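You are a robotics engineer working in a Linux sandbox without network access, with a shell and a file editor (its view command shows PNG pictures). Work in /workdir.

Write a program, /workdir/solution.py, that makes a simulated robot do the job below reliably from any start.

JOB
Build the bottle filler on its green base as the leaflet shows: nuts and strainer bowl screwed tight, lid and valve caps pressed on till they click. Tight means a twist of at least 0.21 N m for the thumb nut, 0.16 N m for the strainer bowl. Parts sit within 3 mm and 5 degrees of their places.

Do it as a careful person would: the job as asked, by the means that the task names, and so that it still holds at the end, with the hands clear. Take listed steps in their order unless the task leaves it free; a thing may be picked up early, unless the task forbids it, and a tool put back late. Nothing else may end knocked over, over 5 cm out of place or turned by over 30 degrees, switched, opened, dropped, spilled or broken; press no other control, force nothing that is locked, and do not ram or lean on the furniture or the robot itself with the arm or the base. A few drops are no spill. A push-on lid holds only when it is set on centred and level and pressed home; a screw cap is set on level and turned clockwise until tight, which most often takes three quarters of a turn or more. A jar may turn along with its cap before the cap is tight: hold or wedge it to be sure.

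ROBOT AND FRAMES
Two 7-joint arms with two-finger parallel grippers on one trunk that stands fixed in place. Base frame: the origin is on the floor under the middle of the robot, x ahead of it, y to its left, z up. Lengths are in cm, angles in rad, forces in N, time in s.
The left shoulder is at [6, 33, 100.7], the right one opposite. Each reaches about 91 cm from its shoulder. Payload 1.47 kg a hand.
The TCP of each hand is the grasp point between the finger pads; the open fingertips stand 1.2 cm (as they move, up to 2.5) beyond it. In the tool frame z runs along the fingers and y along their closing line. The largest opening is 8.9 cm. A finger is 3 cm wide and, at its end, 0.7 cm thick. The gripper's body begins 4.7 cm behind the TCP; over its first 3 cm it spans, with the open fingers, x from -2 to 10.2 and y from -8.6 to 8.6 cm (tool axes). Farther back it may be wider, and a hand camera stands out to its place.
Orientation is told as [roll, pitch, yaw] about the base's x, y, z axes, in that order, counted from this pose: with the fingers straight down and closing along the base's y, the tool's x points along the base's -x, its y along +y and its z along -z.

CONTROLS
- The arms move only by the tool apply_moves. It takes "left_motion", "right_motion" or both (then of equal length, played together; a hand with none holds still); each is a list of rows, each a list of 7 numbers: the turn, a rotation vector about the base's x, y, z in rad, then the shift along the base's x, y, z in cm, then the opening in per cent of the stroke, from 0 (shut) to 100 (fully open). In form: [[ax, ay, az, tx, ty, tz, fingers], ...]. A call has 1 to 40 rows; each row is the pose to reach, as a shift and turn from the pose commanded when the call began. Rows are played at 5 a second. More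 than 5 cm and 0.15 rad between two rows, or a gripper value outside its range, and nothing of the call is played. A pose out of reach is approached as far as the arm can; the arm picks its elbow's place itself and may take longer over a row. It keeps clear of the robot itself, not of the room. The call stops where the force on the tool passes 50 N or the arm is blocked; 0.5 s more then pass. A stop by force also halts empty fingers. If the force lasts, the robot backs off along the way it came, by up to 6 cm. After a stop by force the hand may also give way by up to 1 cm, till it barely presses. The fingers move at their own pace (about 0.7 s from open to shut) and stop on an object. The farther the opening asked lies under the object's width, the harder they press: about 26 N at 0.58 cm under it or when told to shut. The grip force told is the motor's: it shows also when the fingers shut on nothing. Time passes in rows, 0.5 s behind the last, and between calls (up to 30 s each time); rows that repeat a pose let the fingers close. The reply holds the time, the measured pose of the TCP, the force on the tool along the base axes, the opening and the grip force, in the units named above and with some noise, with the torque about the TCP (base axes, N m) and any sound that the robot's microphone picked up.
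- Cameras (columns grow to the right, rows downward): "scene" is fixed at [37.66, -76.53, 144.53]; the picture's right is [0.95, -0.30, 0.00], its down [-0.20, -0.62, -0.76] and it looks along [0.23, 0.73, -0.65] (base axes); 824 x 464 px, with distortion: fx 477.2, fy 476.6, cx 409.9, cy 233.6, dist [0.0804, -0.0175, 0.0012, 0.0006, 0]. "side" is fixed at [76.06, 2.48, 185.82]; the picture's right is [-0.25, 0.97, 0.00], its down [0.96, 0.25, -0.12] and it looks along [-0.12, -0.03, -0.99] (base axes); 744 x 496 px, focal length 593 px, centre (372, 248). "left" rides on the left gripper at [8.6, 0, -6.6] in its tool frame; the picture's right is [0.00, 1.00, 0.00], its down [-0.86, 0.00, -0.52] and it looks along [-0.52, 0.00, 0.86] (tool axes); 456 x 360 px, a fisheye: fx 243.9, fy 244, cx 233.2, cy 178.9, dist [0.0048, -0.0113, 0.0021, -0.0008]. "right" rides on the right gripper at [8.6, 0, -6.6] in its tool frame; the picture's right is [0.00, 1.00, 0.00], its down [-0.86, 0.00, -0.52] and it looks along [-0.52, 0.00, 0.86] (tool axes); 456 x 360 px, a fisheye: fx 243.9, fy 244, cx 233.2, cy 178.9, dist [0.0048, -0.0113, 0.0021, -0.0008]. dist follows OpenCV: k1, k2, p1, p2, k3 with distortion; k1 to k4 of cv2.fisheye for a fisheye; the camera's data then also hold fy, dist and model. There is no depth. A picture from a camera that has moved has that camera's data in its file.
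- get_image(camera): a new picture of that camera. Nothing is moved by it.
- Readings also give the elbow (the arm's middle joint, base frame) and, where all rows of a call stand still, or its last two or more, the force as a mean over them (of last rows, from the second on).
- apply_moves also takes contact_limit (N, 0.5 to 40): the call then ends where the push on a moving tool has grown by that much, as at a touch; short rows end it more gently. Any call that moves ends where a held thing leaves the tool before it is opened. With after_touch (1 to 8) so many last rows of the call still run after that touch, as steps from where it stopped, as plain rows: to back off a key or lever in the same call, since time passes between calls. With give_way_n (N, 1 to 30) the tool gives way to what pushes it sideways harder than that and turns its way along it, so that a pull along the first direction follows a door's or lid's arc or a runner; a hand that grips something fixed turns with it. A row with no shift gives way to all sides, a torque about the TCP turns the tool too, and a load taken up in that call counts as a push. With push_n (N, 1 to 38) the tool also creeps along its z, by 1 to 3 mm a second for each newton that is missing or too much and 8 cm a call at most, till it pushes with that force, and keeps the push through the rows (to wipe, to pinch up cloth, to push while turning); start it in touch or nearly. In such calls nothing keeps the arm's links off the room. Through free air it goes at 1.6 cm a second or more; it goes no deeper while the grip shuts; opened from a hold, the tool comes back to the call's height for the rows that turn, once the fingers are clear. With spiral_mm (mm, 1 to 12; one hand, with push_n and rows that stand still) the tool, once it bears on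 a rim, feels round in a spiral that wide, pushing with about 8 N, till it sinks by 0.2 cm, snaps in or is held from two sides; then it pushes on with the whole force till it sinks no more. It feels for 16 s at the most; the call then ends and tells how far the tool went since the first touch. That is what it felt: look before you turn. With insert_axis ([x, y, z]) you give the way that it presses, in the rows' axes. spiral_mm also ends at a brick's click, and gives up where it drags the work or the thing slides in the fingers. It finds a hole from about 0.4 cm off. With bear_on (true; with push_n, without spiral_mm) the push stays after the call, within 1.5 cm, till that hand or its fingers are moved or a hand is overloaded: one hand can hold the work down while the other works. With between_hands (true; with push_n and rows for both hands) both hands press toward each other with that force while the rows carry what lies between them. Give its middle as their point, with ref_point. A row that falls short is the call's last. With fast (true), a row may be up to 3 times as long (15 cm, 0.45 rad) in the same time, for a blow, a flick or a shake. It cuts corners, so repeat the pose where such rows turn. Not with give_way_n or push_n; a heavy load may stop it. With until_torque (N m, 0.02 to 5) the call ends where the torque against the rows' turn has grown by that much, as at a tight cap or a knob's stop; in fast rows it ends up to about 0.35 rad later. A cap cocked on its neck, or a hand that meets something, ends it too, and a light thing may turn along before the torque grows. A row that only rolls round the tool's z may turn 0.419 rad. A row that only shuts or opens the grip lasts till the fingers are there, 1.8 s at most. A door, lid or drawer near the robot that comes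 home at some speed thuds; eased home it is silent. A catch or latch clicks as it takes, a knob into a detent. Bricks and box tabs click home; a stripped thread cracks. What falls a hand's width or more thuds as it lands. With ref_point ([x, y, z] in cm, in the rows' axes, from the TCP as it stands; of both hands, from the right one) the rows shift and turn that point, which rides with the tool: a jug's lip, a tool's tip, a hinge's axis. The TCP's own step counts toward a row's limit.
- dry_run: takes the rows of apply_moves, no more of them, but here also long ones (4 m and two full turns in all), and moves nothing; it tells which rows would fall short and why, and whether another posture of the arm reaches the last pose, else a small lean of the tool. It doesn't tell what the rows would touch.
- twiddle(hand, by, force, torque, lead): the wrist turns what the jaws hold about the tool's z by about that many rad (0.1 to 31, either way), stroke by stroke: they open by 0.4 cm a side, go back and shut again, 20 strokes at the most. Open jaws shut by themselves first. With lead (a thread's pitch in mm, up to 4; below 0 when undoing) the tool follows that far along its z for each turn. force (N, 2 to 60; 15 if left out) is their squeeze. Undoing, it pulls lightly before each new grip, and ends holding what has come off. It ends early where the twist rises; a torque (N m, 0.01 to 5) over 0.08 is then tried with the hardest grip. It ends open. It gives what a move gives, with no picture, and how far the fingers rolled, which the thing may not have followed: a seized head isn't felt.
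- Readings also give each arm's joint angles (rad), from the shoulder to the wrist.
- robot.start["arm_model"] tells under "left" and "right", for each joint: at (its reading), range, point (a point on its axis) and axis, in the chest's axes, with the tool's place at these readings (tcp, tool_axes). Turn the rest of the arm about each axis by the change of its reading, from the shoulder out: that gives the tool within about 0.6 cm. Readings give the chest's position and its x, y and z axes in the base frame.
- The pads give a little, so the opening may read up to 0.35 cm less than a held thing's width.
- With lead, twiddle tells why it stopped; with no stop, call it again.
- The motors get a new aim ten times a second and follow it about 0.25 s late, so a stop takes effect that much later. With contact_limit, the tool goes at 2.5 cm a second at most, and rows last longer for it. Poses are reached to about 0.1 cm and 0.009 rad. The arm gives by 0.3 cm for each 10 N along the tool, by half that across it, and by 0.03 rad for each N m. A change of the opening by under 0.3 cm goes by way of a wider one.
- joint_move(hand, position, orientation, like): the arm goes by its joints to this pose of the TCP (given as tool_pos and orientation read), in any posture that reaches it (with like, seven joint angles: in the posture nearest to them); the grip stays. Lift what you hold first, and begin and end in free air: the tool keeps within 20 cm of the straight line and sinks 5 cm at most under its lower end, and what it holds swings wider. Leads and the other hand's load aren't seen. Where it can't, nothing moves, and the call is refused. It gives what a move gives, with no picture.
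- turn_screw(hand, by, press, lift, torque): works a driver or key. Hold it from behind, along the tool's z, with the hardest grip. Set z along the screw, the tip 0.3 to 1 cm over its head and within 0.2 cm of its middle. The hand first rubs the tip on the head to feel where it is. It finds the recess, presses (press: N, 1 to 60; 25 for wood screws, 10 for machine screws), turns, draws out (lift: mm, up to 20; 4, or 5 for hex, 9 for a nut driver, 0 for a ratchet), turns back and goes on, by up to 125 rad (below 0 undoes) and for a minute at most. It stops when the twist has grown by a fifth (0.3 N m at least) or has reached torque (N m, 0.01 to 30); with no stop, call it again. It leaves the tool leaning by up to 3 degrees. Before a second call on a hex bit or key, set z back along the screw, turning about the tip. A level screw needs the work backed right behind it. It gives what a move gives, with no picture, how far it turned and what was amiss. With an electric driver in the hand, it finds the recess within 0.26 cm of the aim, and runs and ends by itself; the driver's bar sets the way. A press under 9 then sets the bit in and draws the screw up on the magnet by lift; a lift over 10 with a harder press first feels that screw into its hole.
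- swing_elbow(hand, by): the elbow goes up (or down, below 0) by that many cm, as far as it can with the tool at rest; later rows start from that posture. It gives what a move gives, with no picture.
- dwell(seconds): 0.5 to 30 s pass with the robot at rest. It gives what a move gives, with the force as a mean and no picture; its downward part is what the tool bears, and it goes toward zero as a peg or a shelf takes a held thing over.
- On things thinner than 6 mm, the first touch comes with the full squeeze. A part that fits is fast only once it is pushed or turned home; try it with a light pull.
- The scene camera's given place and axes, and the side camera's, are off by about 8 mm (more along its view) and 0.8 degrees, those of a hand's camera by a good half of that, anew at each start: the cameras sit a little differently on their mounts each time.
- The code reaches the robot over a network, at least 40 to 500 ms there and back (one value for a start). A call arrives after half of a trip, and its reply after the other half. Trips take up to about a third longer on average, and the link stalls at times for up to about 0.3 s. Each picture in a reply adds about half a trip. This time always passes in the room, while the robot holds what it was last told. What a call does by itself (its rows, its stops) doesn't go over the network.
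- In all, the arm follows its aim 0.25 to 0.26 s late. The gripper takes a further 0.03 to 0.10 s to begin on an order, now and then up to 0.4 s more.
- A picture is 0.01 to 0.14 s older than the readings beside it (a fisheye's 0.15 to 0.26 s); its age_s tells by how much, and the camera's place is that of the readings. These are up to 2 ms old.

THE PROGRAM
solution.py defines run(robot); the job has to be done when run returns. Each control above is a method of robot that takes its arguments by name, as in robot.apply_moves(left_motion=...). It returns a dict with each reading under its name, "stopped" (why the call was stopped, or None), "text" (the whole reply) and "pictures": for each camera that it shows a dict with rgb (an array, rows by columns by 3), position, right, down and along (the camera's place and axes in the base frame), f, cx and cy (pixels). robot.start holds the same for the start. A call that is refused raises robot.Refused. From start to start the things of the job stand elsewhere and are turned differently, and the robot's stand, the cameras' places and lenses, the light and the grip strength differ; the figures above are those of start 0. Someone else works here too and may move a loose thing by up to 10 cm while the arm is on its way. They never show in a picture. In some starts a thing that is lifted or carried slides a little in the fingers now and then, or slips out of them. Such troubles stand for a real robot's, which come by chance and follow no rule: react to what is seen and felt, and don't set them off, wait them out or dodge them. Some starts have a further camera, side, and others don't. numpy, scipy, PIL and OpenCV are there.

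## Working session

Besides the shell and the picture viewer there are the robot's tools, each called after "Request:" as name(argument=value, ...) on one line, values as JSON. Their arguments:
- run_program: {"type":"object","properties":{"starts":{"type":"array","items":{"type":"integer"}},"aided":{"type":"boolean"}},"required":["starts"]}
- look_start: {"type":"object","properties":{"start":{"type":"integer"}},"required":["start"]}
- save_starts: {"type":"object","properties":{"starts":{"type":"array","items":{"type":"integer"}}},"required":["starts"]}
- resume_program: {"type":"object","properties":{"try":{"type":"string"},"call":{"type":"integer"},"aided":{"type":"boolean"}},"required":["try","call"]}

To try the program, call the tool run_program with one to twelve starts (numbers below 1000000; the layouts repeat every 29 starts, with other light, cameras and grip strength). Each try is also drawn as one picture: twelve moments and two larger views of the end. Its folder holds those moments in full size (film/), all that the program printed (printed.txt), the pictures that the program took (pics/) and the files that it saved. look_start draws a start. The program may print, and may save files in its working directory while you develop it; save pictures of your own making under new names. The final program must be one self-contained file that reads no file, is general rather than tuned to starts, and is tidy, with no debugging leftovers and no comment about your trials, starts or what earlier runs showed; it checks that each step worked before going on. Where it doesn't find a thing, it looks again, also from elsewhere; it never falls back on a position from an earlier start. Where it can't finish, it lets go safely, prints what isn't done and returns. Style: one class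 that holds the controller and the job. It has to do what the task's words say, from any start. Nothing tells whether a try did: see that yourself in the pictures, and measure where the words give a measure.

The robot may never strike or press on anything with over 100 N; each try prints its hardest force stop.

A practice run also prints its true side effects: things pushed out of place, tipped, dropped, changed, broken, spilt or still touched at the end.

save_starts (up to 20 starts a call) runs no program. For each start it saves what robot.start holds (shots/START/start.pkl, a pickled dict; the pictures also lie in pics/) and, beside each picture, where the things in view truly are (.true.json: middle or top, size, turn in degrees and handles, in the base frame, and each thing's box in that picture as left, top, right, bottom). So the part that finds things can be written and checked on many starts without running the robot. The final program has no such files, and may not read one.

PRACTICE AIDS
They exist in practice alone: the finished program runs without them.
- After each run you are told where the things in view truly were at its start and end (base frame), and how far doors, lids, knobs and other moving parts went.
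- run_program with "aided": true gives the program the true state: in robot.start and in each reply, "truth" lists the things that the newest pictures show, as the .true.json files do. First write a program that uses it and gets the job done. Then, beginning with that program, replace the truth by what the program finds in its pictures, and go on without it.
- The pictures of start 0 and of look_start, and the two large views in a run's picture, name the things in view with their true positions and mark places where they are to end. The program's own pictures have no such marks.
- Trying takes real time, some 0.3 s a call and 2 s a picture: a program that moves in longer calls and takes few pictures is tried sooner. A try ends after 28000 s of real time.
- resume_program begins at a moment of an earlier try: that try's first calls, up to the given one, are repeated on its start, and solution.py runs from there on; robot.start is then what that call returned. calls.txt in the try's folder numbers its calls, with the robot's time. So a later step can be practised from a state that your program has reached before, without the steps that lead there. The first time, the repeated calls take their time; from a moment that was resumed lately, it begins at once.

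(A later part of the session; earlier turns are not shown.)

```bash
cd /workdir; cat src/a_head.py
```

```text
"""Builds the bottle filler on its green base, in the order of the leaflet.

The hand cameras are calibrated on the base. Parts are found by their colour and
measured by fitting their edges: on the bench, in the fingers and once in place.
Lengths are in cm; yaw, tilt and lean are in degrees.
"""
import re
from functools import lru_cache, partial
from itertools import chain
from types import SimpleNamespace as Record

import cv2
import numpy as np
from scipy.ndimage import gaussian_filter1d
from scipy.optimize import least_squares
from scipy.spatial.transform import Rotation

HANDS = ("left", "right")
UP = np.array([0.0, 0.0, 1.0])
FINGERS_DOWN = np.diag([-1.0, 1.0, -1.0])
FLIPS = ((1, 1, 1), (1, -1, -1), (-1, -1, 1), (-1, 1, -1))
WRIST = (0.0, 0.0, -24.7)
STROKE = 8.9
SPREAD = 1.0
FRONT = 50.5
WALL = 60.0
SHOULDERS = {"left": (6.0, 33.0, 0.0), "right": (6.0, -33.0, 0.0)}


def frame(position=(0, 0, 0), turn=(0, 0, 0)):
    """A pose from a position and turns about x, y and z."""
    pose = np.eye(4)
    pose[:3, :3] = Rotation.from_euler("xyz", turn, degrees=True).as_matrix()
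    pose[:3, 3] = position
    return pose


def tool_frame(position, yaw, tilt=0.0, roll=0.0):
    """A hand's pose. With a tilt above 0 the fingers point toward the camera's side."""
    pose = frame(position, (roll, tilt, yaw))
    pose[:3, :3] = pose[:3, :3] @ FINGERS_DOWN
    return pose


def tool_angles(pose):
    roll, tilt, yaw = Rotation.from_matrix(pose[:3, :3] @ FINGERS_DOWN).as_euler("xyz", degrees=True)
    return np.array([yaw % 360, tilt, roll])


def nudge(step):
    """A pose from a shift and a rotation vector."""
    pose = np.eye(4)
    pose[:3, :3] = Rotation.from_rotvec(np.array(step[3:6], float)).as_matrix()
    pose[:3, 3] = step[:3]
    return pose


def shifted(pose, by):
    pose = pose.copy()
    pose[:3, 3] += by
    return pose


def place(pose, points):
    points = np.asarray(points)
    return (points.reshape(-1, 3) @ pose[:3, :3].T + pose[:3, 3]).reshape(points.shape)


def inverse(pose):
    return np.linalg.inv(pose)


def yaw_of(pose):
    return np.degrees(np.arctan2(pose[1, 0], pose[0, 0]))


def lean_of(pose):
    return np.degrees(np.arccos(np.clip(pose[2, 2], -1, 1)))


def box(hx, hy, z0, z1, x=0.0, y=0.0):
    """A solid: middle, half sizes and whether it is round."""
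    return x, y, (z0 + z1) / 2, hx, hy, (z1 - z0) / 2, False


def drum(radius, z0, z1, x=0.0, y=0.0):
    return x, y, (z0 + z1) / 2, radius, radius, (z1 - z0) / 2, True


def line(start, end, spacing=0.4):
    """Points along an edge, each with the edge's direction."""
    start, end = np.array(start, float), np.array(end, float)
    length = np.linalg.norm(end - start)
    count = max(2, int(length / spacing))
    points = start + (end - start) * ((np.arange(count) + 1) / (count + 1))[:, None]
    return np.hstack([points, np.tile((end - start) / length, (count, 1))])


def ring(radius, z, x=0.0, y=0.0, spacing=0.22):
    angle = np.linspace(0, 2 * np.pi, max(8, int(2 * np.pi * radius / spacing)), endpoint=False)
    cos, sin, zero = np.cos(angle), np.sin(angle), 0 * angle
    return np.column_stack([x + radius * cos, y + radius * sin, z + zero, -sin, cos, zero])


def oblong(hx, hy, z, x=0.0, y=0.0, spacing=0.4):
    corners = [(x + a * hx, y + b * hy, z) for a, b in ((1, 1), (-1, 1), (-1, -1), (1, -1))]
    return np.vstack([line(corners[i - 1], corners[i], spacing) for i in range(4)])


def outline(solid, z, grow=0.0, spacing=1.0):
    x, y, _, hx, hy, _, is_round = solid
    if is_round:
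        return ring(hx + grow, z, x, y, spacing)[:, :3]
    corners = [(x + a * (hx + grow), y + b * (hy + grow), z) for a in (-1, 1) for b in (-1, 1)]
    return np.vstack([corners, oblong(hx + grow, hy + grow, z, x, y, spacing)[:, :3]])


def skin(solid, spacing=1.2, grow=0.0):
    """Points on a solid's surface."""
    x, y, z, _, _, hz, _ = solid
    hz = max(hz + grow, 0.0)
    levels = np.linspace(z - hz, z + hz, 2 + int(2 * hz / spacing))
    return np.vstack([outline(solid, level, grow, spacing) for level in levels] + [[x, y, z - hz], [x, y, z + hz]])


@lru_cache(maxsize=None)
def hull(solid):
    return np.vstack([outline(solid, solid[2] + side * solid[5], 0.1, 2.0) for side in (-1, 1)])


def distance(solids, points):
    """How far each point lies outside the nearest solid; below 0 inside."""
    offset = np.abs(points[..., None, :] - solids[:, :3])
    radius = solids[:, 3] * solids[:, 6]
    ex, ey = offset[..., 0] - solids[:, 3] + radius, offset[..., 1] - solids[:, 4] + radius
    flat = np.hypot(np.maximum(ex, 0), np.maximum(ey, 0)) + np.minimum(np.maximum(ex, ey), 0) - radius
    high = offset[..., 2] - solids[:, 5]
    return (np.hypot(np.maximum(flat, 0), np.maximum(high, 0)) + np.minimum(np.maximum(flat, high), 0)).min(-1)


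def blocked(solids, eye, points, grow):
    """The share of the way from each point to the eye that lies behind a solid; 0 where the way is free."""
    ray = (eye - points)[:, None] + 1e-9
    start = points[:, None] - solids[:, :3]
    half = solids[:, 3:6] + grow
    first, second = (-half - start) / ray, (half - start) / ray
    enter, leave = np.minimum(first, second).max(-1), np.maximum(first, second).min(-1)
    a = (ray[..., :2] ** 2).sum(-1)
    b = (ray[..., :2] * start[..., :2]).sum(-1)
    root = np.sqrt(np.maximum(b * b - a * ((start[..., :2] ** 2).sum(-1) - half[:, 0] ** 2), 0))
    is_round = solids[:, 6] > 0
    enter = np.where(is_round, np.maximum(enter, (-b - root) / a), enter)
    leave = np.where(is_round, np.minimum(leave, (-b + root) / a), leave)
    return np.where((leave > np.maximum(enter, 0)) & (enter < 1), leave, 0).max(1)


def shell(solids):
    """Points spread evenly over the outside of some solids, each with its outward direction."""
    solids = np.array(solids, float)
    low, high = (solids[:, :3] - solids[:, 3:6]).min(0), (solids[:, :3] + solids[:, 3:6]).max(0)
    points = np.random.default_rng(0).uniform(low - 0.1, high + 0.1, (20000, 3))
    points = points[np.abs(distance(solids, points) - 0.05) < 0.05]
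    slopes = distance(solids, points[:, None] + 0.01 * np.eye(3)) - distance(solids, points)[:, None]
    return np.hstack([points, slopes / 0.01])


def fingertip(opening):
    """How far the fingertips stand beyond the TCP: the fingers swing on links."""
    return np.sqrt(5.5 ** 2 - (opening / 2 - 0.9) ** 2) - 3.0


def hand_solids(opening):
    """The fingers, body and camera of a hand, in its tool frame."""
    tip, inner = fingertip(opening), opening / 2
    solids = []
    for side in (-1, 1):
        solids += [box(1.55, 0.37, tip - 4.0, tip, y=side * (inner + 0.37)),
                   box(1.0, 0.35, tip - 4.0, tip - 1.1, y=side * (inner + 1.0)),
                   box(1.5, 0.95, tip - 7.0, tip - 4.0, y=side * (inner + 1.0)),
                   box(0.9, 0.8, tip - 7.0, tip - 4.6, y=side * (inner + 2.5)),
                   box(0.8, 0.8, tip - 8.0, tip - 5.8, y=side * (inner + 3.9))]
    return solids + [box(2.7, 5.2, -9.0, -4.7, x=0.3), box(3.6, 5.0, -15.0, -9.0), drum(4.4, -28.0, -15.0),
                     box(1.3, 2.0, -12.0, -8.3, x=-4.3), box(1.9, 1.7, -10.0, -6.3, x=9.3)]


@lru_cache(maxsize=None)
def hand_shape(opening):
    solids = hand_solids(opening)
    return np.array(solids, float), np.vstack([skin(solid, 0.6 if solid[4] < 0.5 else 2.0) for solid in solids])


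def between(start, end, pace, turn=0.13):
    """Evenly spaced tool poses up to end. The yaw never passes 0, where the wrist has its stop."""
    angles = tool_angles(start), tool_angles(end)
    shift = end[:3, 3] - start[:3, 3]
    count = int(max(np.linalg.norm(shift) / pace, np.radians(np.abs(angles[1] - angles[0]).sum()) / turn)) + 1
    return [tool_frame(start[:3, 3] + share * shift, *(angles[0] + share * (angles[1] - angles[0])))
            for share in np.arange(1, count + 1) / count]


def step_to(start, end):
    """The rotation vector and the shift, along the base's axes, from one pose to another."""
    return np.r_[Rotation.from_matrix(end[:3, :3] @ start[:3, :3].T).as_rotvec(), end[:3, 3] - start[:3, 3]]


def stepped(pose, step):
    return shifted(frame(pose[:3, 3]) @ nudge([0, 0, 0, *step[:3]]) @ frame(-pose[:3, 3]) @ pose, step[3:])


def top_grasp(width, low, tilt):
    """A tool pose whose pads, shut to this width, span the z axis with their low corner at the given height."""
    pose, tip = tool_frame((0, 0, 0), 0, tilt), fingertip(width)
    across, *corners = place(pose, [(-0.8 * np.clip(tilt / 30, -1, 1), 0, tip), (-1.5, 0, tip), (1.5, 0, tip)])
    return shifted(pose, (-across[0], 0, low - min(corner[2] for corner in corners)))


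def side_grasp(width, low, tilt, height, past):
    """A tool pose whose pads reach only so far past the z axis: about this height on it, but not below low."""
    pose, side = tool_frame((0, 0, 0), 0, tilt), -np.sign(tilt)
    pad = place(pose, np.mgrid[-1.5:1.6:0.25, 0:1, -2.5:0.1:0.25].reshape(3, -1).T + UP * fingertip(width))
    beyond = side * pad[:, 0] - (side * pad[:, 0]).max() + past
    return shifted(pose, (side * beyond[0] - pad[0, 0], 0, max(height - pad[beyond > 0, 2].mean(), low - pad[:, 2].min())))


def way_out(tool):
    """The steepest direction in which open fingers come off what they stand round."""
    out = UP - tool[2, 1] * tool[:3, 1]
    return out / np.linalg.norm(out)


def kind(name, colour, solids, edges, walls=(), patch=None, turns=(0,), leans=(0,), grip=(None, None)):
    """A sort of thing, with its origin under its middle and its length along y.

    edges and walls (radius, from, to) are what a camera sees of it; patch is the solid that shows its
    colour; turns are the yaws at which it looks the same (None: all) and leans those at which it can
    be let go. grip is the width that the fingers span, on the first solid, and the height that they
    have to stay above to build it in.
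    """
    patch = patch or solids[0]
    spacing, slack = max(0.8, max(patch[3:6]) / 6), max(0.2, patch[3] / 12, patch[4] / 40)
    points = np.vstack([skin(solid, 1.5 * spacing) for solid in solids])
    return Record(name=name, colour=colour, solids=np.array(solids, float), edges=np.vstack(edges), walls=walls,
                  skin=points, middle=(points.max(0) + points.min(0)) / 2, half=np.ptp(points, axis=0) / 2,
                  shell=shell(solids), core=skin(patch, spacing, -slack), height=points[:, 2].max(), turns=turns, leans=leans,
                  halo=np.array([outline(patch, patch[2] + side * patch[5], slack + 0.5, spacing) for side in (-1, 1)]),
                  width=grip[0], hold_above=grip[1])


def resting(sort, lean):
    """The pose of a thing that rests at this lean on the plane z = 0."""
    pose = frame(turn=(0, lean, 0))
    if sort is LEAFLET:
        return shifted(pose, 0.6 * UP)
    return shifted(pose, (-place(pose, sort.core)[:, 0].mean(), 0, -place(pose, sort.skin)[:, 2].min()))


def new_thing(sort, pose, sunk=0.0):
    """sunk is how deep it stands in its holder; trace, its edges as the camera saw them when it was gripped;
    missed, once it isn't where it was last seen, says near what point and in which seats to look for it."""
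    return Record(kind=sort, pose=pose, sunk=sunk, missed=None, built=sort.width is None, trace=None)


def new_seat(pose, depth=0.0, hands=HANDS, tilts=range(0, 61, 5), slack=0.5, drop=0.0, tray=False, fasten=None):
    """Where a thing is to be let go. depth is how far it goes in, slack how high it may stop and still be in,
    and drop how far it sinks from there by itself. In a tray, one end may catch on the rim. A seat
    without depth is a spot on the bench."""
    return Record(pose=pose, depth=depth, hands=hands, tilts=tilts, slack=slack, drop=drop, tray=tray, fasten=fasten)


SOCKETS = {"left": 13.5, "right": -13.5}
STATIONS = (-9.0, -3.5, 2.0)
INLET = 7.75
PLATE = 1.0

BASE = kind("base", "green",
            [box(4.5, 17, 0, PLATE), box(3.4, 8.45, PLATE, 1.55, y=-3.5)]
            + [box(1.8, 1.8, PLATE, 4.2, y=y) for y in SOCKETS.values()],
            [oblong(4.47, 16.97, 0.88, spacing=0.6), oblong(0.83, 2.83, PLATE, -2.18, 8.4, 0.3),
             oblong(3.37, 8.46, 1.48, y=-3.5, spacing=0.8), oblong(3.04, 8.03, 1.41, y=-3.5, spacing=0.8)]
            + [oblong(half, half, z, y=y) for y in SOCKETS.values() for half, z in ((1.79, 4.07), (1.39, 4.17))]
            + [ring(0.33, PLATE, x, y) for x in (-3.51, 3.51) for y in (-16.09, 16.09)])
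LEAFLET = kind("leaflet", "paper", [box(14.9, 20.8, -0.4, 0, x=14.9)], [oblong(14.9, 20.8, 0, x=14.9, spacing=0.8)],
               leans=(-60,))
RACK = kind("rack", "brown", [box(2.0, 7.4, 0, 7.0), box(2.0, 4.9, 0, 3.8, y=12.3)],
            [oblong(2.0, 7.4, 7.0), oblong(2.0, 4.9, 3.8, y=12.3)] + [ring(1.27, 8.3, y=y) for y in (-4.8, 0, 4.8)])
PAN = kind("drip pan", "orange", [box(2.8, 7.8, 0, 1.8)],
           [oblong(2.8, 7.83, 1.65), oblong(2.52, 7.52, 1.7, spacing=0.6)], turns=(0, 180), grip=(5.6, 0.85))
NEST = kind("bottle nest", "dark", [box(2.4, 7.4, 0, 2.8)],
            [oblong(2.39, 7.38, 2.72), oblong(2.39, 7.38, 0.03)]
            + [ring(1.7, 2.8, y=y, spacing=0.35) for y in (-5.5, 0, 5.5)], turns=(0, 180), grip=(4.8, 1.7))
BOTTLE = kind("bottle", "pale", [drum(1.5, 0, 5.4), drum(1.15, 5.4, 6.6), drum(0.92, 6.6, 8.2)],
              [ring(1.44, 0.15), ring(1.49, 3.05), ring(1.5, 5.1), ring(0.9, 8.2)],
              walls=[(1.5, 0.4, 5.2), (0.92, 7.0, 8.1)], turns=None, leans=(0, 90), grip=(3.0, 3.0))
COLUMN = kind("column", "steel", [box(1.25, 1.25, 0, 13), drum(0.4, 13, 17)],
              [oblong(1.23, 1.23, 12.95, spacing=0.25), ring(0.36, 16.9)]
              + [line((x, y, 0), (x, y, 13), 0.6) for x in (-1.23, 1.23) for y in (-1.23, 1.23)],
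              walls=[(0.4, 13.2, 16.8)], turns=(0, 90, 180, 270), leans=(0, 90), grip=(2.5, 10.6))
MANIFOLD = kind("manifold", "white", [box(1.8, 15.5, 0, 2.55), drum(0.85, 2.55, 3.8, y=INLET)],
                [oblong(1.82, 15.52, 2.52, spacing=0.6), ring(0.56, 3.75, y=INLET), ring(0.85, 3.7, y=INLET)]
                + [ring(0.55, 2.55, y=y) for y in SOCKETS.values()] + [ring(1.02, 2.55, y=y) for y in STATIONS],
                patch=box(1.8, 15.5, 2.3, 2.55), leans=(0, 90, 180, 270), grip=(3.6, 0.35))
NUT = kind("thumb nut", "dark", [drum(1.52, 0.62, 1.7), drum(0.92, 0, 0.62)],
           [ring(1.48, 1.58), ring(0.36, 1.66), ring(1.52, 0.66), ring(0.92, 0.02), ring(0.46, 0.02)],
           walls=[(1.52, 0.7, 1.5)], turns=None, leans=(0, 90, 180), grip=(3.05, 0.3))
BOWL = kind("strainer bowl", "pale", [drum(2.6, 1.4, 5.9), drum(1.9, 0, 1.4)],
            [ring(2.6, 5.85), ring(2.38, 5.9), ring(2.52, 1.42), ring(1.9, 0.05)], walls=[(2.6, 1.8, 5.7)],
            turns=None, leans=(0, 90, 180), grip=(5.2, 2.4))
STRAINER = kind("strainer", "orange", [drum(2.2, 0, 3.8)], [ring(2.17, 3.72), ring(1.87, 3.78), ring(2.2, 3.15)],
                walls=[(2.15, 0.4, 3.4)], patch=drum(2.2, 3.5, 3.8), turns=None, leans=(0, 90, 180),
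                grip=(4.4, 2.7))
LID = kind("lid", "blue", [drum(2.87, 0, 1.3), drum(0.6, 1.3, 3.6)],
           [ring(2.85, 1.22), ring(2.87, 0.03), ring(0.31, 3.6), ring(0.75, 1.3)],
           walls=[(2.87, 0.1, 1.1), (0.56, 1.6, 3.4)], turns=None, leans=(0, 50, 90, 136), grip=(5.74, 0.25))
SPOUT = kind("spout", "brass", [drum(1.3, 6.0, 7.4), drum(0.5, 7.4, 8.6), drum(0.9, 3.2, 6.0), drum(0.4, 0, 3.2)],
             [ring(1.26, 7.33), ring(0.47, 8.45), ring(1.3, 6.05)], walls=[(1.3, 6.1, 7.2), (0.5, 7.5, 8.4)],
             turns=None, leans=(0, 81.5), grip=(2.6, 6.25))
CAP = kind("valve cap", "red", [drum(1.48, 0.6, 2.0), drum(1.1, 0, 0.6)],
           [ring(1.46, 1.8), ring(1.46, 0.65), ring(1.05, 0.02), ring(0.52, 0.02)], walls=[(1.47, 0.7, 1.7)],
           turns=None, leans=(0, 90, 180), grip=(2.95, 0.5))

LOOSE = [(PAN, 1), (NEST, 1), (MANIFOLD, 1), (BOWL, 1), (LID, 1), (STRAINER, 1), (BOTTLE, 3), (NUT, 2), (CAP, 3)]
RACK_SLOTS = [(COLUMN, (0, y, 0.6), 3.2) for y in (9.8, 15.0)] + [(SPOUT, (0, y, 1.0), 6.0) for y in (-4.8, 0, 4.8)]
```

```bash
cd /workdir; sed -n 1,250p src/b_see.py
```

```text
class BottleFiller:
    """Sees, moves the arms and does the job."""

    def __init__(self, robot):
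        self.robot = robot
        self.reading = robot.start
        self.random = np.random.default_rng(0)
        self.bench = 74.0
        self.region = (48, 92, -58, 56)
        self.things = []
        self.base = None
        self.done = 0
        self.arm_error = {hand: np.zeros(3) for hand in HANDS}
        self.mount = {hand: inverse(self.measured(hand)) @ self.camera_pose(robot.start["pictures"][hand])
                      for hand in HANDS}
        self.aim = {hand: self.measured(hand) for hand in HANDS}
        self.samples = {hand: 1 for hand in HANDS}
        self.shoulder = {hand: np.add(robot.start["chest position"], SHOULDERS[hand]) for hand in HANDS}
        self.opening = {hand: STROKE for hand in HANDS}
        self.held = None
        self.snapped = False

    # ---------------------------------------------------------------- pictures

    def measured(self, hand):
        roll, tilt, yaw = np.degrees(self.reading[hand + "_orientation"])
        return tool_frame(self.reading[hand + "_tool_pos"] + self.arm_error[hand], yaw, tilt, roll)

    @staticmethod
    def camera_pose(picture):
        axes = np.array([picture["right"], picture["down"], picture["along"]]).T
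        return nudge([*picture["position"], *Rotation.from_matrix(axes).as_rotvec()])

    def look(self, hand):
        picture = self.robot.get_image(camera=hand)["pictures"][hand]
        told = shifted(self.measured(hand), -self.arm_error[hand])
        return self.make_view(hand, picture, told, self.reading[hand + "_grip_width"])

    def make_view(self, hand, picture, told, opening):
        """A picture prepared for use. told is the hand's pose as the robot told it."""
        rgb = np.asarray(picture["rgb"], np.float32)
        rows, columns = np.indices(rgb.shape[:2])
        u, v = (columns - picture["cx"]) / picture["f"], (rows - picture["cy"]) / picture["f"]
        angle = np.hypot(u, v)
        lit = angle < 0.95
        lit[:4] = lit[-4:] = lit[:, :4] = lit[:, -4:] = False
        view = Record(hand=hand, lens=picture, told=told, lit=lit,
                      rays=np.stack([u, v, np.cos(angle) / np.sinc(angle / np.pi)], -1),
                      fingers=np.array(hand_solids(opening)[:11], float),
                      tone=cv2.GaussianBlur(np.sqrt(rgb * 255), (0, 0), 0.6))
        wood = self.on_bench(self.ground(view)) & self.open_pixels(view)
        view.colours = self.sort_colours(rgb, wood if wood.sum() > 300 else lit)
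        return view

    @staticmethod
    def sort_colours(rgb, wood):
        """Masks of the parts' colours, judged against the bench's wood so that the light doesn't matter."""
        ratio = np.log(cv2.GaussianBlur(rgb, (0, 0), 0.7) + 6)
        tint = ratio - ratio.mean(2, keepdims=True)
        odd = np.linalg.norm(tint[wood] - np.median(tint[wood], axis=0), axis=1)
        ratio -= np.median(ratio[wood][odd <= np.median(odd)], axis=0)
        light, red, blue = ratio.mean(2), ratio[..., 0] - ratio[..., 1], ratio[..., 2] - ratio[..., 1]
        white = (light > 0.02) & (blue > 0.07) & (red > -0.2) & (red < -0.02)
        return {"red": (red > 0.3) & (blue > 0.04),
                "orange": (red > 0.24) & (blue < -0.02) & (red > -0.45 * blue),
                "brass": (blue < -0.35) & (red < -0.45 * blue),
                "brown": (red > 0.08) & (red < 0.4) & (blue < -0.05) & (light < -0.1),
                "green": (red < -0.24) & (blue < 0.18),
                "blue": (red < -0.2) & (blue > 0.37),
                "pale": (red < -0.13) & (blue > 0.17) & (blue < 0.52) & (light > -0.6),
                "dark": (light < -0.33) & (np.abs(red + 0.08) < 0.14) & ((blue > 0.05) | (light < -1.1)),
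                "steel": (np.abs(red + 0.06) < 0.16) & (blue > 0.045) & (light > -0.3),
                "white": white,
                "paper": cv2.morphologyEx(white.astype(np.uint8), cv2.MORPH_CLOSE, np.ones((15, 15))) > 0}

    def tool(self, view):
        """Where the hand was when its camera took the picture."""
        return shifted(view.told, self.arm_error[view.hand])

    def eye(self, view):
        return self.tool(view) @ self.mount[view.hand]

    def ground(self, view):
        """Where the ray of each pixel meets the plane of the bench."""
        eye = self.eye(view)
        rays = view.rays @ eye[:3, :3].T
        return eye[:3, 3] + rays * (self.bench - eye[2, 3]) / np.minimum(rays[..., 2:], -0.01)

    @staticmethod
    def on_bench(points):
        return (np.abs(points[..., :2] - (FRONT + 20, 0)) < (19.5, 54)).all(-1)

    def project(self, view, points):
        x, y, z = np.moveaxis(place(inverse(self.eye(view)), points), -1, 0)
        across = np.sqrt(x * x + y * y) + 1e-9
        angle = np.arctan2(across, z)
        lens, square = view.lens, np.minimum(angle, 1.3) ** 2
        k1, k2, k3, k4 = lens["dist"]
        bent = angle * (1 + square * (k1 + square * (k2 + square * (k3 + square * k4)))) / across
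        return np.stack([lens["f"] * x * bent + lens["cx"], lens["fy"] * y * bent + lens["cy"]], -1)

    @staticmethod
    def pick_pixels(mask, pixels):
        pixels = np.rint(pixels).astype(int)
        return mask[np.clip(pixels[..., 1], 0, mask.shape[0] - 1), np.clip(pixels[..., 0], 0, mask.shape[1] - 1)]

    def in_sight(self, view, points, of):
        """Which points of a thing the camera sees past the fingers and other things. The bowl shows what it holds."""
        eye = self.eye(view)[:3, 3]
        seen = self.pick_pixels(view.lit, self.project(view, points))
        blocks = [(view.fingers, self.tool(view), 0.12)]
        blocks += [(thing.kind.solids, thing.pose, -0.05) for thing in self.things
                   if thing is not of and not thing.missed and not (thing.kind is BOWL and of.kind is STRAINER)]
        for solids, pose, grow in blocks:
            back = inverse(pose)
            seen &= blocked(solids, place(back, eye), place(back, points), grow) == 0
        return seen

    # ---------------------------------------------------------------- measuring by edges

    def visible_edges(self, view, thing, pose):
        """The thing's edges and outlines that this view shows, in the thing's frame."""
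        if thing.trace is not None:
            return thing.trace
        eye = place(inverse(pose), self.eye(view)[:3, 3])
        edges, away = [thing.kind.edges], np.hypot(eye[0], eye[1])
        for radius, z0, z1 in thing.kind.walls:
            for side in (-1, 1) if away > 1.5 * radius else ():
                angle = np.arctan2(eye[1], eye[0]) + side * np.arccos(radius / away)
                x, y = radius * np.cos(angle), radius * np.sin(angle)
                edges.append(line((x, y, z0), (x, y, z1), 0.25))
        edges = np.vstack(edges)
        shown = blocked(thing.kind.solids, eye, edges[:, :3], -0.16) == 0
        return edges[shown & self.in_sight(view, place(pose, edges[:, :3]), thing)]

    def edge_profiles(self, view, edges, pose, reach):
        """The picture's contrast across each edge point, in half pixels out to reach on both sides."""
        pixels = self.project(view, place(pose, edges[:, :3]))
        along = self.project(view, place(pose, edges[:, :3] + 0.02 * edges[:, 3:])) - pixels
        along /= np.linalg.norm(along, axis=1, keepdims=True) + 1e-9
        across = along[:, ::-1] * (-1, 1)
        steps = np.arange(-2 * reach - 1, 2 * reach + 2) / 2
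        tone = 0
        for side in (-1, 0, 1):
            at = ((pixels + side * along)[:, None] + across[:, None] * steps[:, None]).astype(np.float32)
            tone = tone + cv2.remap(view.tone, at[..., 0], at[..., 1], cv2.INTER_LINEAR) / 3
        return pixels, across, np.linalg.norm(tone[:, 2:] - tone[:, :-2], axis=2)

    def match_edges(self, view, edges, pose, reach):
        """The nearest clear edge of the picture for each point: pixel, normal and whether there is one."""
        pixels, across, contrast = self.edge_profiles(view, edges, pose, reach)
        steps = np.arange(-2 * reach + 1, 2 * reach) / 2
        before, here, after = contrast[:, :-2], contrast[:, 1:-1], contrast[:, 2:]
        peaks = here * (here >= np.maximum(before, after)) * (here > 3) * np.exp(-1.4 * (steps / reach) ** 2)
        best = np.arange(len(edges)), peaks.argmax(1)
        bend = before[best] - 2 * here[best] + after[best] - 1e-9
        offset = steps[best[1]] + np.clip(0.25 * (before[best] - after[best]) / bend, -0.5, 0.5)
        return pixels + across * offset[:, None], across, peaks.max(1) > 0

    def fit(self, views, thing, doubt, axes=None, start=None, loyal=0.0):
        """Fits a thing's edges to pictures. doubt says how far it may have shifted and turned along
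        the axes (the base's, at the thing's middle, unless given). Returns the pose and the share of
        its edge points that agree. A pose away from the start has to agree better by loyal."""
        start = thing.pose if start is None else start
        axes = frame(place(start, thing.kind.solids[0, :3])) if axes is None else axes
        free = np.diag(doubt)[np.flatnonzero(doubt)]
        local = inverse(axes) @ start

        def posed(amounts):
            return axes @ nudge(amounts @ free) @ local

        def sighted(amounts):
            seen = [(view, self.visible_edges(view, thing, posed(amounts))) for view in views]
            return [(view, edges) for view, edges in seen if len(edges) >= 12]

        def gather(measure, seen, amounts, reach):
            parts = [measure(view, edges, posed(amounts), reach) for view, edges in seen]
            return [np.concatenate(part) for part in zip(*parts)]

        def slopes(seen, amounts, across):
            poses = [posed(amounts + step) for step in np.vstack([0 * amounts, 0.01 * np.eye(len(free))])]
            pixels = np.hstack([self.project(view, [place(pose, edges[:, :3]) for pose in poses])
                                for view, edges in seen])
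            return ((pixels[1:] - pixels[0]) * across).sum(2).T / 0.01, pixels[0]

        def sampled(amounts):
            for scale in (1.0, 0.4, 0.15):
                seen = sighted(amounts)
                if not seen:
                    break
                _, across, contrast = gather(self.edge_profiles, seen, amounts, 24)
                slope, _ = slopes(seen, amounts, across)
                blur = max(0.6, scale * np.median(np.linalg.norm(slope, axis=1)) / 5)
                contrast = gaussian_filter1d(contrast / (contrast + 15), 2 * blur, axis=1)
                trials = scale * self.random.normal(size=(300 * len(free), len(free)))
                trials[0] = 0
                steps = np.clip(np.rint(48 + 2 * trials @ slope.T).astype(int), 0, 96)
                score = contrast[np.arange(len(slope)), steps].mean(1) - 0.003 * ((amounts + trials) ** 2).sum(1)
                amounts = amounts + trials[score.argmax()]
            return amounts

        def refined(amounts):
            seen = sighted(amounts)
            if not seen:
                return Record(pose=start, agree=0.0, count=0)
            for reach in (3, 2, 2):
                found, across, good = gather(self.match_edges, seen, amounts, reach)
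                for _ in range(3):
                    slope, pixels = slopes(seen, amounts, across)
                    miss = ((found - pixels) * across).sum(1)
                    weight = good / (1 + (miss / 0.7) ** 2)
                    normal = slope.T @ (slope * weight[:, None]) + np.eye(len(free))
                    amounts = amounts + np.linalg.solve(normal, slope.T @ (weight * miss) - amounts)
            return Record(pose=posed(amounts), agree=np.mean(good & (np.abs(miss) < 1.1)), count=len(miss))

        near, far = refined(np.zeros(len(free))), refined(sampled(np.zeros(len(free))))
        return far if far.agree > near.agree + loyal else near

    def fit_standing(self, views, thing):
        """Fits a thing that keeps its height and its lean."""
        size, turn = max(0.35, thing.kind.solids[0, 4] / 25), 0.03 * (thing.kind.turns is not None)
        if thing.kind.width and 10 < lean_of(thing.pose) < 170:
            size, turn = 0.5, 0.1
        doubt = np.array([size, size, 0, 0, 0, turn])
        return self.fit(views, thing, doubt, start=self.fit(views, thing, doubt).pose)

    def fit_shifted(self, views, thing):
        """Fits a standing thing. A long one shows nearly the same edges when it is shifted along itself."""
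        first = best = self.fit_standing(views, thing)
        for shift in np.arange(-10, 11, 1.25) if thing.kind.solids[0, 4] > 5 and not thing.sunk else ():
            other = self.fit(views, thing, np.array([0.4, 0.4, 0, 0, 0, 0.02]), start=first.pose @ frame((0, shift, 0)))
            if other.agree > max(best.agree, first.agree + 0.04) and other.count > 0.7 * first.count:
                best = other
        return best

    def traced(self, view, thing, pose):
        """The edges that this view shows of the thing near the pose, just where it shows them."""
        edges = self.visible_edges(view, thing, pose)
        found, across, good = self.match_edges(view, edges, pose, 2)
        points, along = place(pose, edges[:, :3]), edges[:, 3:] @ pose[:3, :3].T
        sideways = np.cross(along, points - self.eye(view)[:3, 3])
        sideways /= np.linalg.norm(sideways, axis=1, keepdims=True)
        pixels = self.project(view, points)
        rate = ((self.project(view, points + 0.01 * sideways) - pixels) * across).sum(1) / 0.01
        points += sideways * (((found - pixels) * across).sum(1) / rate)[:, None]
        return np.hstack([place(inverse(thing.pose), points), along @ thing.pose[:3, :3]])[good]

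    def colour_share(self, view, thing, pose):
```

```bash
cd /workdir; sed -n 250,500p src/b_see.py
```

```text
    def colour_share(self, view, thing, pose):
        """How much of the thing's patch has its colour in this view; None if the view hardly shows it."""
        core = place(pose, thing.kind.core)
        shown = self.in_sight(view, core, thing)
        if shown.mean() < 0.5:
            return None
        return self.pick_pixels(view.colours[thing.kind.colour], self.project(view, core[shown])).mean()

    # ---------------------------------------------------------------- finding by colour

    def open_pixels(self, view):
        """The pixels that show neither the fingers nor a known thing."""
        covers = [(view.fingers, self.tool(view))]
        covers += [(thing.kind.solids, thing.pose) for thing in self.things if not thing.missed]
        mask = view.lit.astype(np.uint8)
        for solids, pose in covers:
            for solid in solids:
                pixels = self.project(view, place(pose, hull(tuple(solid))))
                if self.pick_pixels(view.lit, pixels).any():
                    cv2.fillConvexPoly(mask, cv2.convexHull(np.rint(pixels).astype(np.int32)), 0)
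        return mask > 0

    def spots(self, views, sort, rest, yaws):
        """Poses on the bench where the views show a patch of this sort's colour and size, best first."""
        step = max(0.3, sort.solids[0, 3] / 15)
        near, far, right, left = self.region
        near += 24 * (sort is LEAFLET)
        grid = np.mgrid[near:far:step, right:left:step, self.bench:self.bench + 0.5].reshape(3, -1).T
        core, halo = place(rest, sort.core), place(rest, sort.halo)
        middle = core[core[:, 2] < core[:, 2].min() + 9].mean(0)
        masks = [self.open_pixels(view) for view in views]
        masks = [(view, clear, view.colours[sort.colour] & clear) for view, clear in zip(views, masks)]
        votes = [self.pick_pixels(cv2.blur(colour.astype(np.float32), (15, 15)), self.project(view, grid + middle))
                 for view, _, colour in masks]
        grid = grid[np.argsort(-np.sum(votes, 0))[:min(4000, (np.max(votes, 0) > 0.25).sum())]]
        if not len(grid):
            return []

        def score(at, yaw, thin=1):
            turn = frame(turn=(0, 0, yaw))
            inner, outer = at[:, None] + place(turn, core[::thin]), at[:, None, None] + place(turn, halo[:, ::thin])
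            hits = total = most = 0
            for view, clear, colour in masks:
                inside, around = self.project(view, inner), self.project(view, outer)
                shown = self.pick_pixels(clear, inside).mean(1)
                weight = shown / np.linalg.norm(at - self.eye(view)[:3, 3], axis=1) ** 4
                spill = self.pick_pixels(colour, around).all(1).mean(1)
                hits = hits + weight * (self.pick_pixels(colour, inside).mean(1) - spill)
                total, most = total + weight * shown, np.maximum(most, shown)
            return hits / (total + 1e-12) * np.minimum(1, most / (0.4 if sort is LEAFLET else 0.7))

        rough = np.array([score(grid, yaw, len(core) // 12 | 1) for yaw in yaws[::2]])
        turns, rough = np.array(yaws[::2])[rough.argmax(0)], rough.max(0)
        found = []
        while rough.max() > 0.4 and len(found) < 6:
            best = rough.argmax()
            close = np.linalg.norm(grid - grid[best], axis=1) < max(1.6 * sort.solids[0, 3], 0.5 * sort.solids[0, 4])
            at = grid[close][np.argsort(-rough[close])[:80]]
            tried = [yaw for yaw in yaws if abs(yaw - turns[best]) < 7]
            fine = np.array([score(at, yaw) for yaw in tried])
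            row = fine.max(1).argmax()
            found.append((fine.max(), frame(at[fine[row] > fine.max() - 0.02].mean(0), (0, 0, tried[row]))))
            rough[close] = 0
        return sorted(found, key=lambda spot: -spot[0])

    def candidates(self, views, sort, count):
        """The likeliest poses of such things standing on the bench, each with a score from colour and edges."""
        rest = resting(sort, sort.leans[0])
        if sort.turns is None:
            yaws = (0,)
        else:
            yaws = np.arange(-33, 34, 3) if sort.width is None else np.arange(-90, 90, 3)
        found = []
        for score, spot in self.spots(views, sort, rest, yaws)[:count]:
            if score < 0.45:
                break
            nearest = sorted(views, key=lambda view: np.linalg.norm(self.eye(view)[:2, 3] - spot[:2, 3]))[:3]
            for turn in (0, 180) if sort is MANIFOLD else (0,):
                result = self.fit_standing(nearest, new_thing(sort, spot @ frame(turn=(0, 0, turn)) @ rest))
                self.note("candidate", sort.name, score, result)
                if result.agree > 0.4 and score + result.agree > (1.65 if sort is MANIFOLD else 1.1):
                    found.append((score + 2 * result.agree, result.pose))
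        return found

    def find(self, views, sort, count):
        """Adds things of this sort from the views until count of them are known. Says whether they are."""
        def wanted():
            return count - len(self.all_of(sort))

        found = self.candidates(views, sort, wanted() + 1) if wanted() else []
        for _, pose in sorted(found, key=lambda candidate: -candidate[0]):
            inside = place(pose, np.vstack([sort.core, sort.solids[:, :3]]))
            if wanted() and all(distance(other.kind.solids, place(inverse(other.pose), inside)).min() > -0.3
                                for other in self.things):
                self.things.append(new_thing(sort, pose))
        return not wanted()

    def all_of(self, sort, built=None):
        return [thing for thing in self.things if thing.kind is sort and built in (None, thing.built)]

    # ---------------------------------------------------------------- finding what has fallen

    def backdrop(self, view, colour):
        """For every third pixel: how far it sees until it meets something known, and whether that is a thing
        against which this colour would stand out."""
        eye, ground, colour = self.eye(view)[:3, 3], self.ground(view)[1::3, 1::3], colour[1::3, 1::3]
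        covers = [(view.fingers, self.tool(view))]
        covers += [(thing.kind.solids, thing.pose) for thing in self.things if not thing.missed]
        shares = [np.where(self.on_bench(ground), 0, 1e-6)]
        for solids, pose in covers:
            back = inverse(pose)
            shares.append(blocked(solids, place(back, eye), place(back, ground).reshape(-1, 3), 0.15).reshape(colour.shape))
        front, plain = np.argmax(shares, 0), view.lit[1::3, 1::3].copy()
        for index, share in enumerate(shares):
            shown = (front == index) & (share > 0) & plain
            if colour[shown].sum() > (0.2 if index else 0.04) * shown.sum():
                plain &= cv2.dilate(shown.astype(np.uint8), np.ones((3, 3))) == 0
        return np.linalg.norm(ground - eye, axis=2) * (1 - np.max(shares, 0)), plain

    def colour_votes(self, views, sort, points):
        """How far the views agree that there is something of this sort's colour at each point, from -1 to 1."""
        votes, count = 0, 1
        for view in views:
            colour = view.colours[sort.colour]
            depth, plain = self.backdrop(view, colour)
            pixels = self.project(view, points)
            third = (pixels - 1) / 3
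            seen = self.pick_pixels(plain, third) & self.pick_pixels(view.lit, pixels)
            seen &= np.linalg.norm(points - self.eye(view)[:3, 3], axis=-1) < self.pick_pixels(depth, third) + 0.3
            votes, count = votes + seen * self.pick_pixels(cv2.blur(2.0 * colour - 1, (3, 3)), pixels), count + seen
        return votes / count

    def guesses(self, views, sort):
        """Rough poses, at any height and lean, in which such a thing fills what the views show of its colour.
        Each comes with its score, and with whether it is one of the thing's rests."""
        corner, step = np.array([FRONT - 6, -WALL, self.bench - 0.75]), 0.5
        grid = corner + step * np.moveaxis(np.indices((100, 240, 52)), 0, -1)
        votes = self.colour_votes(views, sort, grid)
        votes[:, :, 0] = -1
        shell = sort.shell[:120]
        inner, outer = (shell[:, :3] + by * shell[:, 3:] - sort.middle for by in (-0.25, 0.8))

        def score(turns, middles):
            def at(points):
                cells = np.rint((points @ turns.transpose(0, 2, 1) + (middles - corner)[:, None]) / step).astype(int)
                return votes.flat[np.ravel_multi_index(np.moveaxis(cells, -1, 0), votes.shape, mode="clip")]

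            weight = np.clip(turns[:, 2] @ shell[:, 3:].T + (0 if sort.colour in ("white", "steel") else 1.2), 0, 1)
            filled = (at(inner) * weight).sum(1) / (0.5 * weight.sum(1) + 10)
            return filled - np.maximum(at(outer), 0).mean(1) - 0.01 * (middles[:, 2] - self.bench)

        def rests(count):
            angles = np.column_stack([self.random.choice(sort.leans, count), 360 * self.random.random(count)])
            return angles, Rotation.from_euler("yz", angles, degrees=True).as_matrix()

        def pose_of(turn, middle):
            return nudge([*middle, *Rotation.from_matrix(turn).as_rotvec()]) @ frame(-sort.middle)

        odds, found = np.maximum(votes, 1e-3).ravel() ** 6, []
        turns = np.vstack([rests(15000)[1], Rotation.random(15000, self.random).as_matrix()])
        middles = grid.reshape(-1, 3)[self.random.choice(len(odds), len(turns), p=odds / odds.sum())]
        middles -= (turns @ inner[self.random.integers(len(inner), size=len(turns)), :, None])[..., 0]
        scores = score(turns, middles)
        for _ in range(5):
            near = np.linalg.norm(middles - middles[scores.argmax()], axis=1) < 1 + sort.half.max()
            turn, middle, rank = turns[near], middles[near], scores[near]
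            scores[near] = -9
            for spread in 0.75 ** np.arange(7):
                kept = self.random.choice(np.argsort(-rank)[:25], 1500)
                noise = spread * self.random.normal(size=(1500, 6))
                turn = Rotation.from_rotvec(noise[:, :3] * 0.8 / (2 + sort.half.max())).as_matrix() @ turn[kept]
                middle = middle[kept] + 0.6 * noise[:, 3:]
                rank = score(turn, middle)
            best, turn, middle = rank.max(), turn[rank.argmax()], middle[rank.argmax()]
            found += [(best, pose_of(turn * flip, middle), False) for flip in FLIPS[:2 if sort.turns is None else 4]]
            angles, turn = rests(12000)
            middle = middle + self.random.normal(size=(len(turn), 3)) * (0.3 + sort.half.max() / 15)
            rank, bins = score(turn, middle), angles[:, 0] + angles[:, 1] // 30 * (sort.turns is not None or angles[:, 0] % 180 > 0)
            for index in (np.where(bins == each, rank, -9).argmax() for each in np.unique(bins)):
                found.append((rank[index], pose_of(turn[index], middle[index]), True))
        best = max(guess[0] for guess in found)
        return sorted((guess for guess in found if guess[0] > max(0.1, 0.6 * best)), key=lambda guess: -guess[0])

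    def fit_guess(self, views, sort, pose, at_rest):
        """Fits a rough pose to the pictures. A rest keeps its lean, and lies on the bench if it comes near it."""
        thing, leaning = new_thing(sort, pose), 0.15 * (not at_rest)
        turning = 0.15 * (sort.turns is not None or 1 < lean_of(pose) < 179)
        doubt = np.array([0.4, 0.4, 0.4, leaning, leaning, turning])
        pose = self.fit(views, thing, doubt).pose
        over_bench = place(pose, sort.skin)[:, 2].min() - self.bench
        if at_rest and over_bench < 0.5:
            pose, doubt[2] = shifted(pose, -over_bench * UP), 0
        if sort.turns is None:
            pose = frame(pose[:3, 3], (0, lean_of(pose), np.degrees(np.arctan2(pose[1, 2], pose[0, 2]))))
        return self.fit(views, thing, 0.6 * doubt, start=pose)

    def find_anyhow(self, views, thing):
        """The pose that the views bear out best for a missed thing, however it lies, or None. A pose counts
        for less if the thing would float or sink into something there."""
        sort, tried, results = thing.kind, [], []
        for score, pose, at_rest in self.guesses(views, sort):
            alike = [np.abs(step_to(pose, other) * (2, 2, 2, 1, 1, 1)).max() < 0.5 for other, rest in tried if rest == at_rest]
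            if len(tried) < 40 and not any(alike):
                tried.append((pose, at_rest))
                result = self.fit_guess(views, sort, pose, at_rest)
                gap = self.gaps(result.pose, sort.solids, sort.skin, thing).min()
                result.worth = result.agree + 0.05 * at_rest - 0.3 * max(0.0, abs(gap) - 0.25)
                result.score, result.at_rest = score, at_rest
                results.append(result)
        results.sort(key=lambda result: (0.6 - result.worth - 0.1 * result.score) * np.sqrt(result.count))
        self.results = results
        self.note("anyhow", thing.kind.name, len(results), *results[:1])
        return results[0].pose if results and results[0].worth > 0.6 and results[0].count > 50 else None

    # ---------------------------------------------------------------- calibration

    def calibrate(self, views):
        """Finds the base's pose, how each camera really sits on its hand, and how far the arms disagree."""
        base, mount, matches = self.base, self.mount, []
        for view in views:
            result = self.fit([view], base, np.array([0.7, 0.7, 0.7, 0, 0, 0.01]))
            result = self.fit([view], base, np.array([0.2, 0.2, 0.3, 0.01, 0.01, 0.01]), start=result.pose)
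            self.note('view', view.hand, result)
            if result.agree > 0.5 and result.count > 60:
                edges = self.visible_edges(view, base, result.pose)
                matches.append((view, edges, *self.match_edges(view, edges, result.pose, 2)))

        def misses(values):
            base.pose = frame(values[:3], (0, 0, values[3]))
            self.mount = {"left": mount["left"] @ nudge(values[4:10]), "right": mount["right"] @ nudge(values[10:16])}
            self.arm_error = dict(zip(HANDS, (values[16:], -values[16:])))
            parts = [values[4:] / ([1.0, 1.0, 1.0, 0.02, 0.02, 0.02] * 2 + [0.3] * 3)]
            for view, edges, found, across, good in matches:
                parts.append(((self.project(view, place(base.pose, edges[:, :3])) - found) * across).sum(1)[good])
            return np.concatenate(parts)

        values = np.array([*base.pose[:3, 3], yaw_of(base.pose)] + [0.0] * 15)
        sizes = [1.0] * 4 + [1.0, 1.0, 1.0, 0.02, 0.02, 0.02] * 2 + [1.0] * 3
        for scale in (3.0, 0.6, 0.5, 0.5):
            values = least_squares(misses, values, loss="cauchy", f_scale=scale, x_scale=sizes).x
            misses(values)
            matches = [(view, edges, *self.match_edges(view, edges, base.pose, 2)) for view, edges, *_ in matches]
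        self.bench = values[2]
        self.note('calibration', values, np.median(np.abs(misses(values))))
        return all(sum(match[0].hand == hand for match in matches) >= 3 for hand in HANDS)
```

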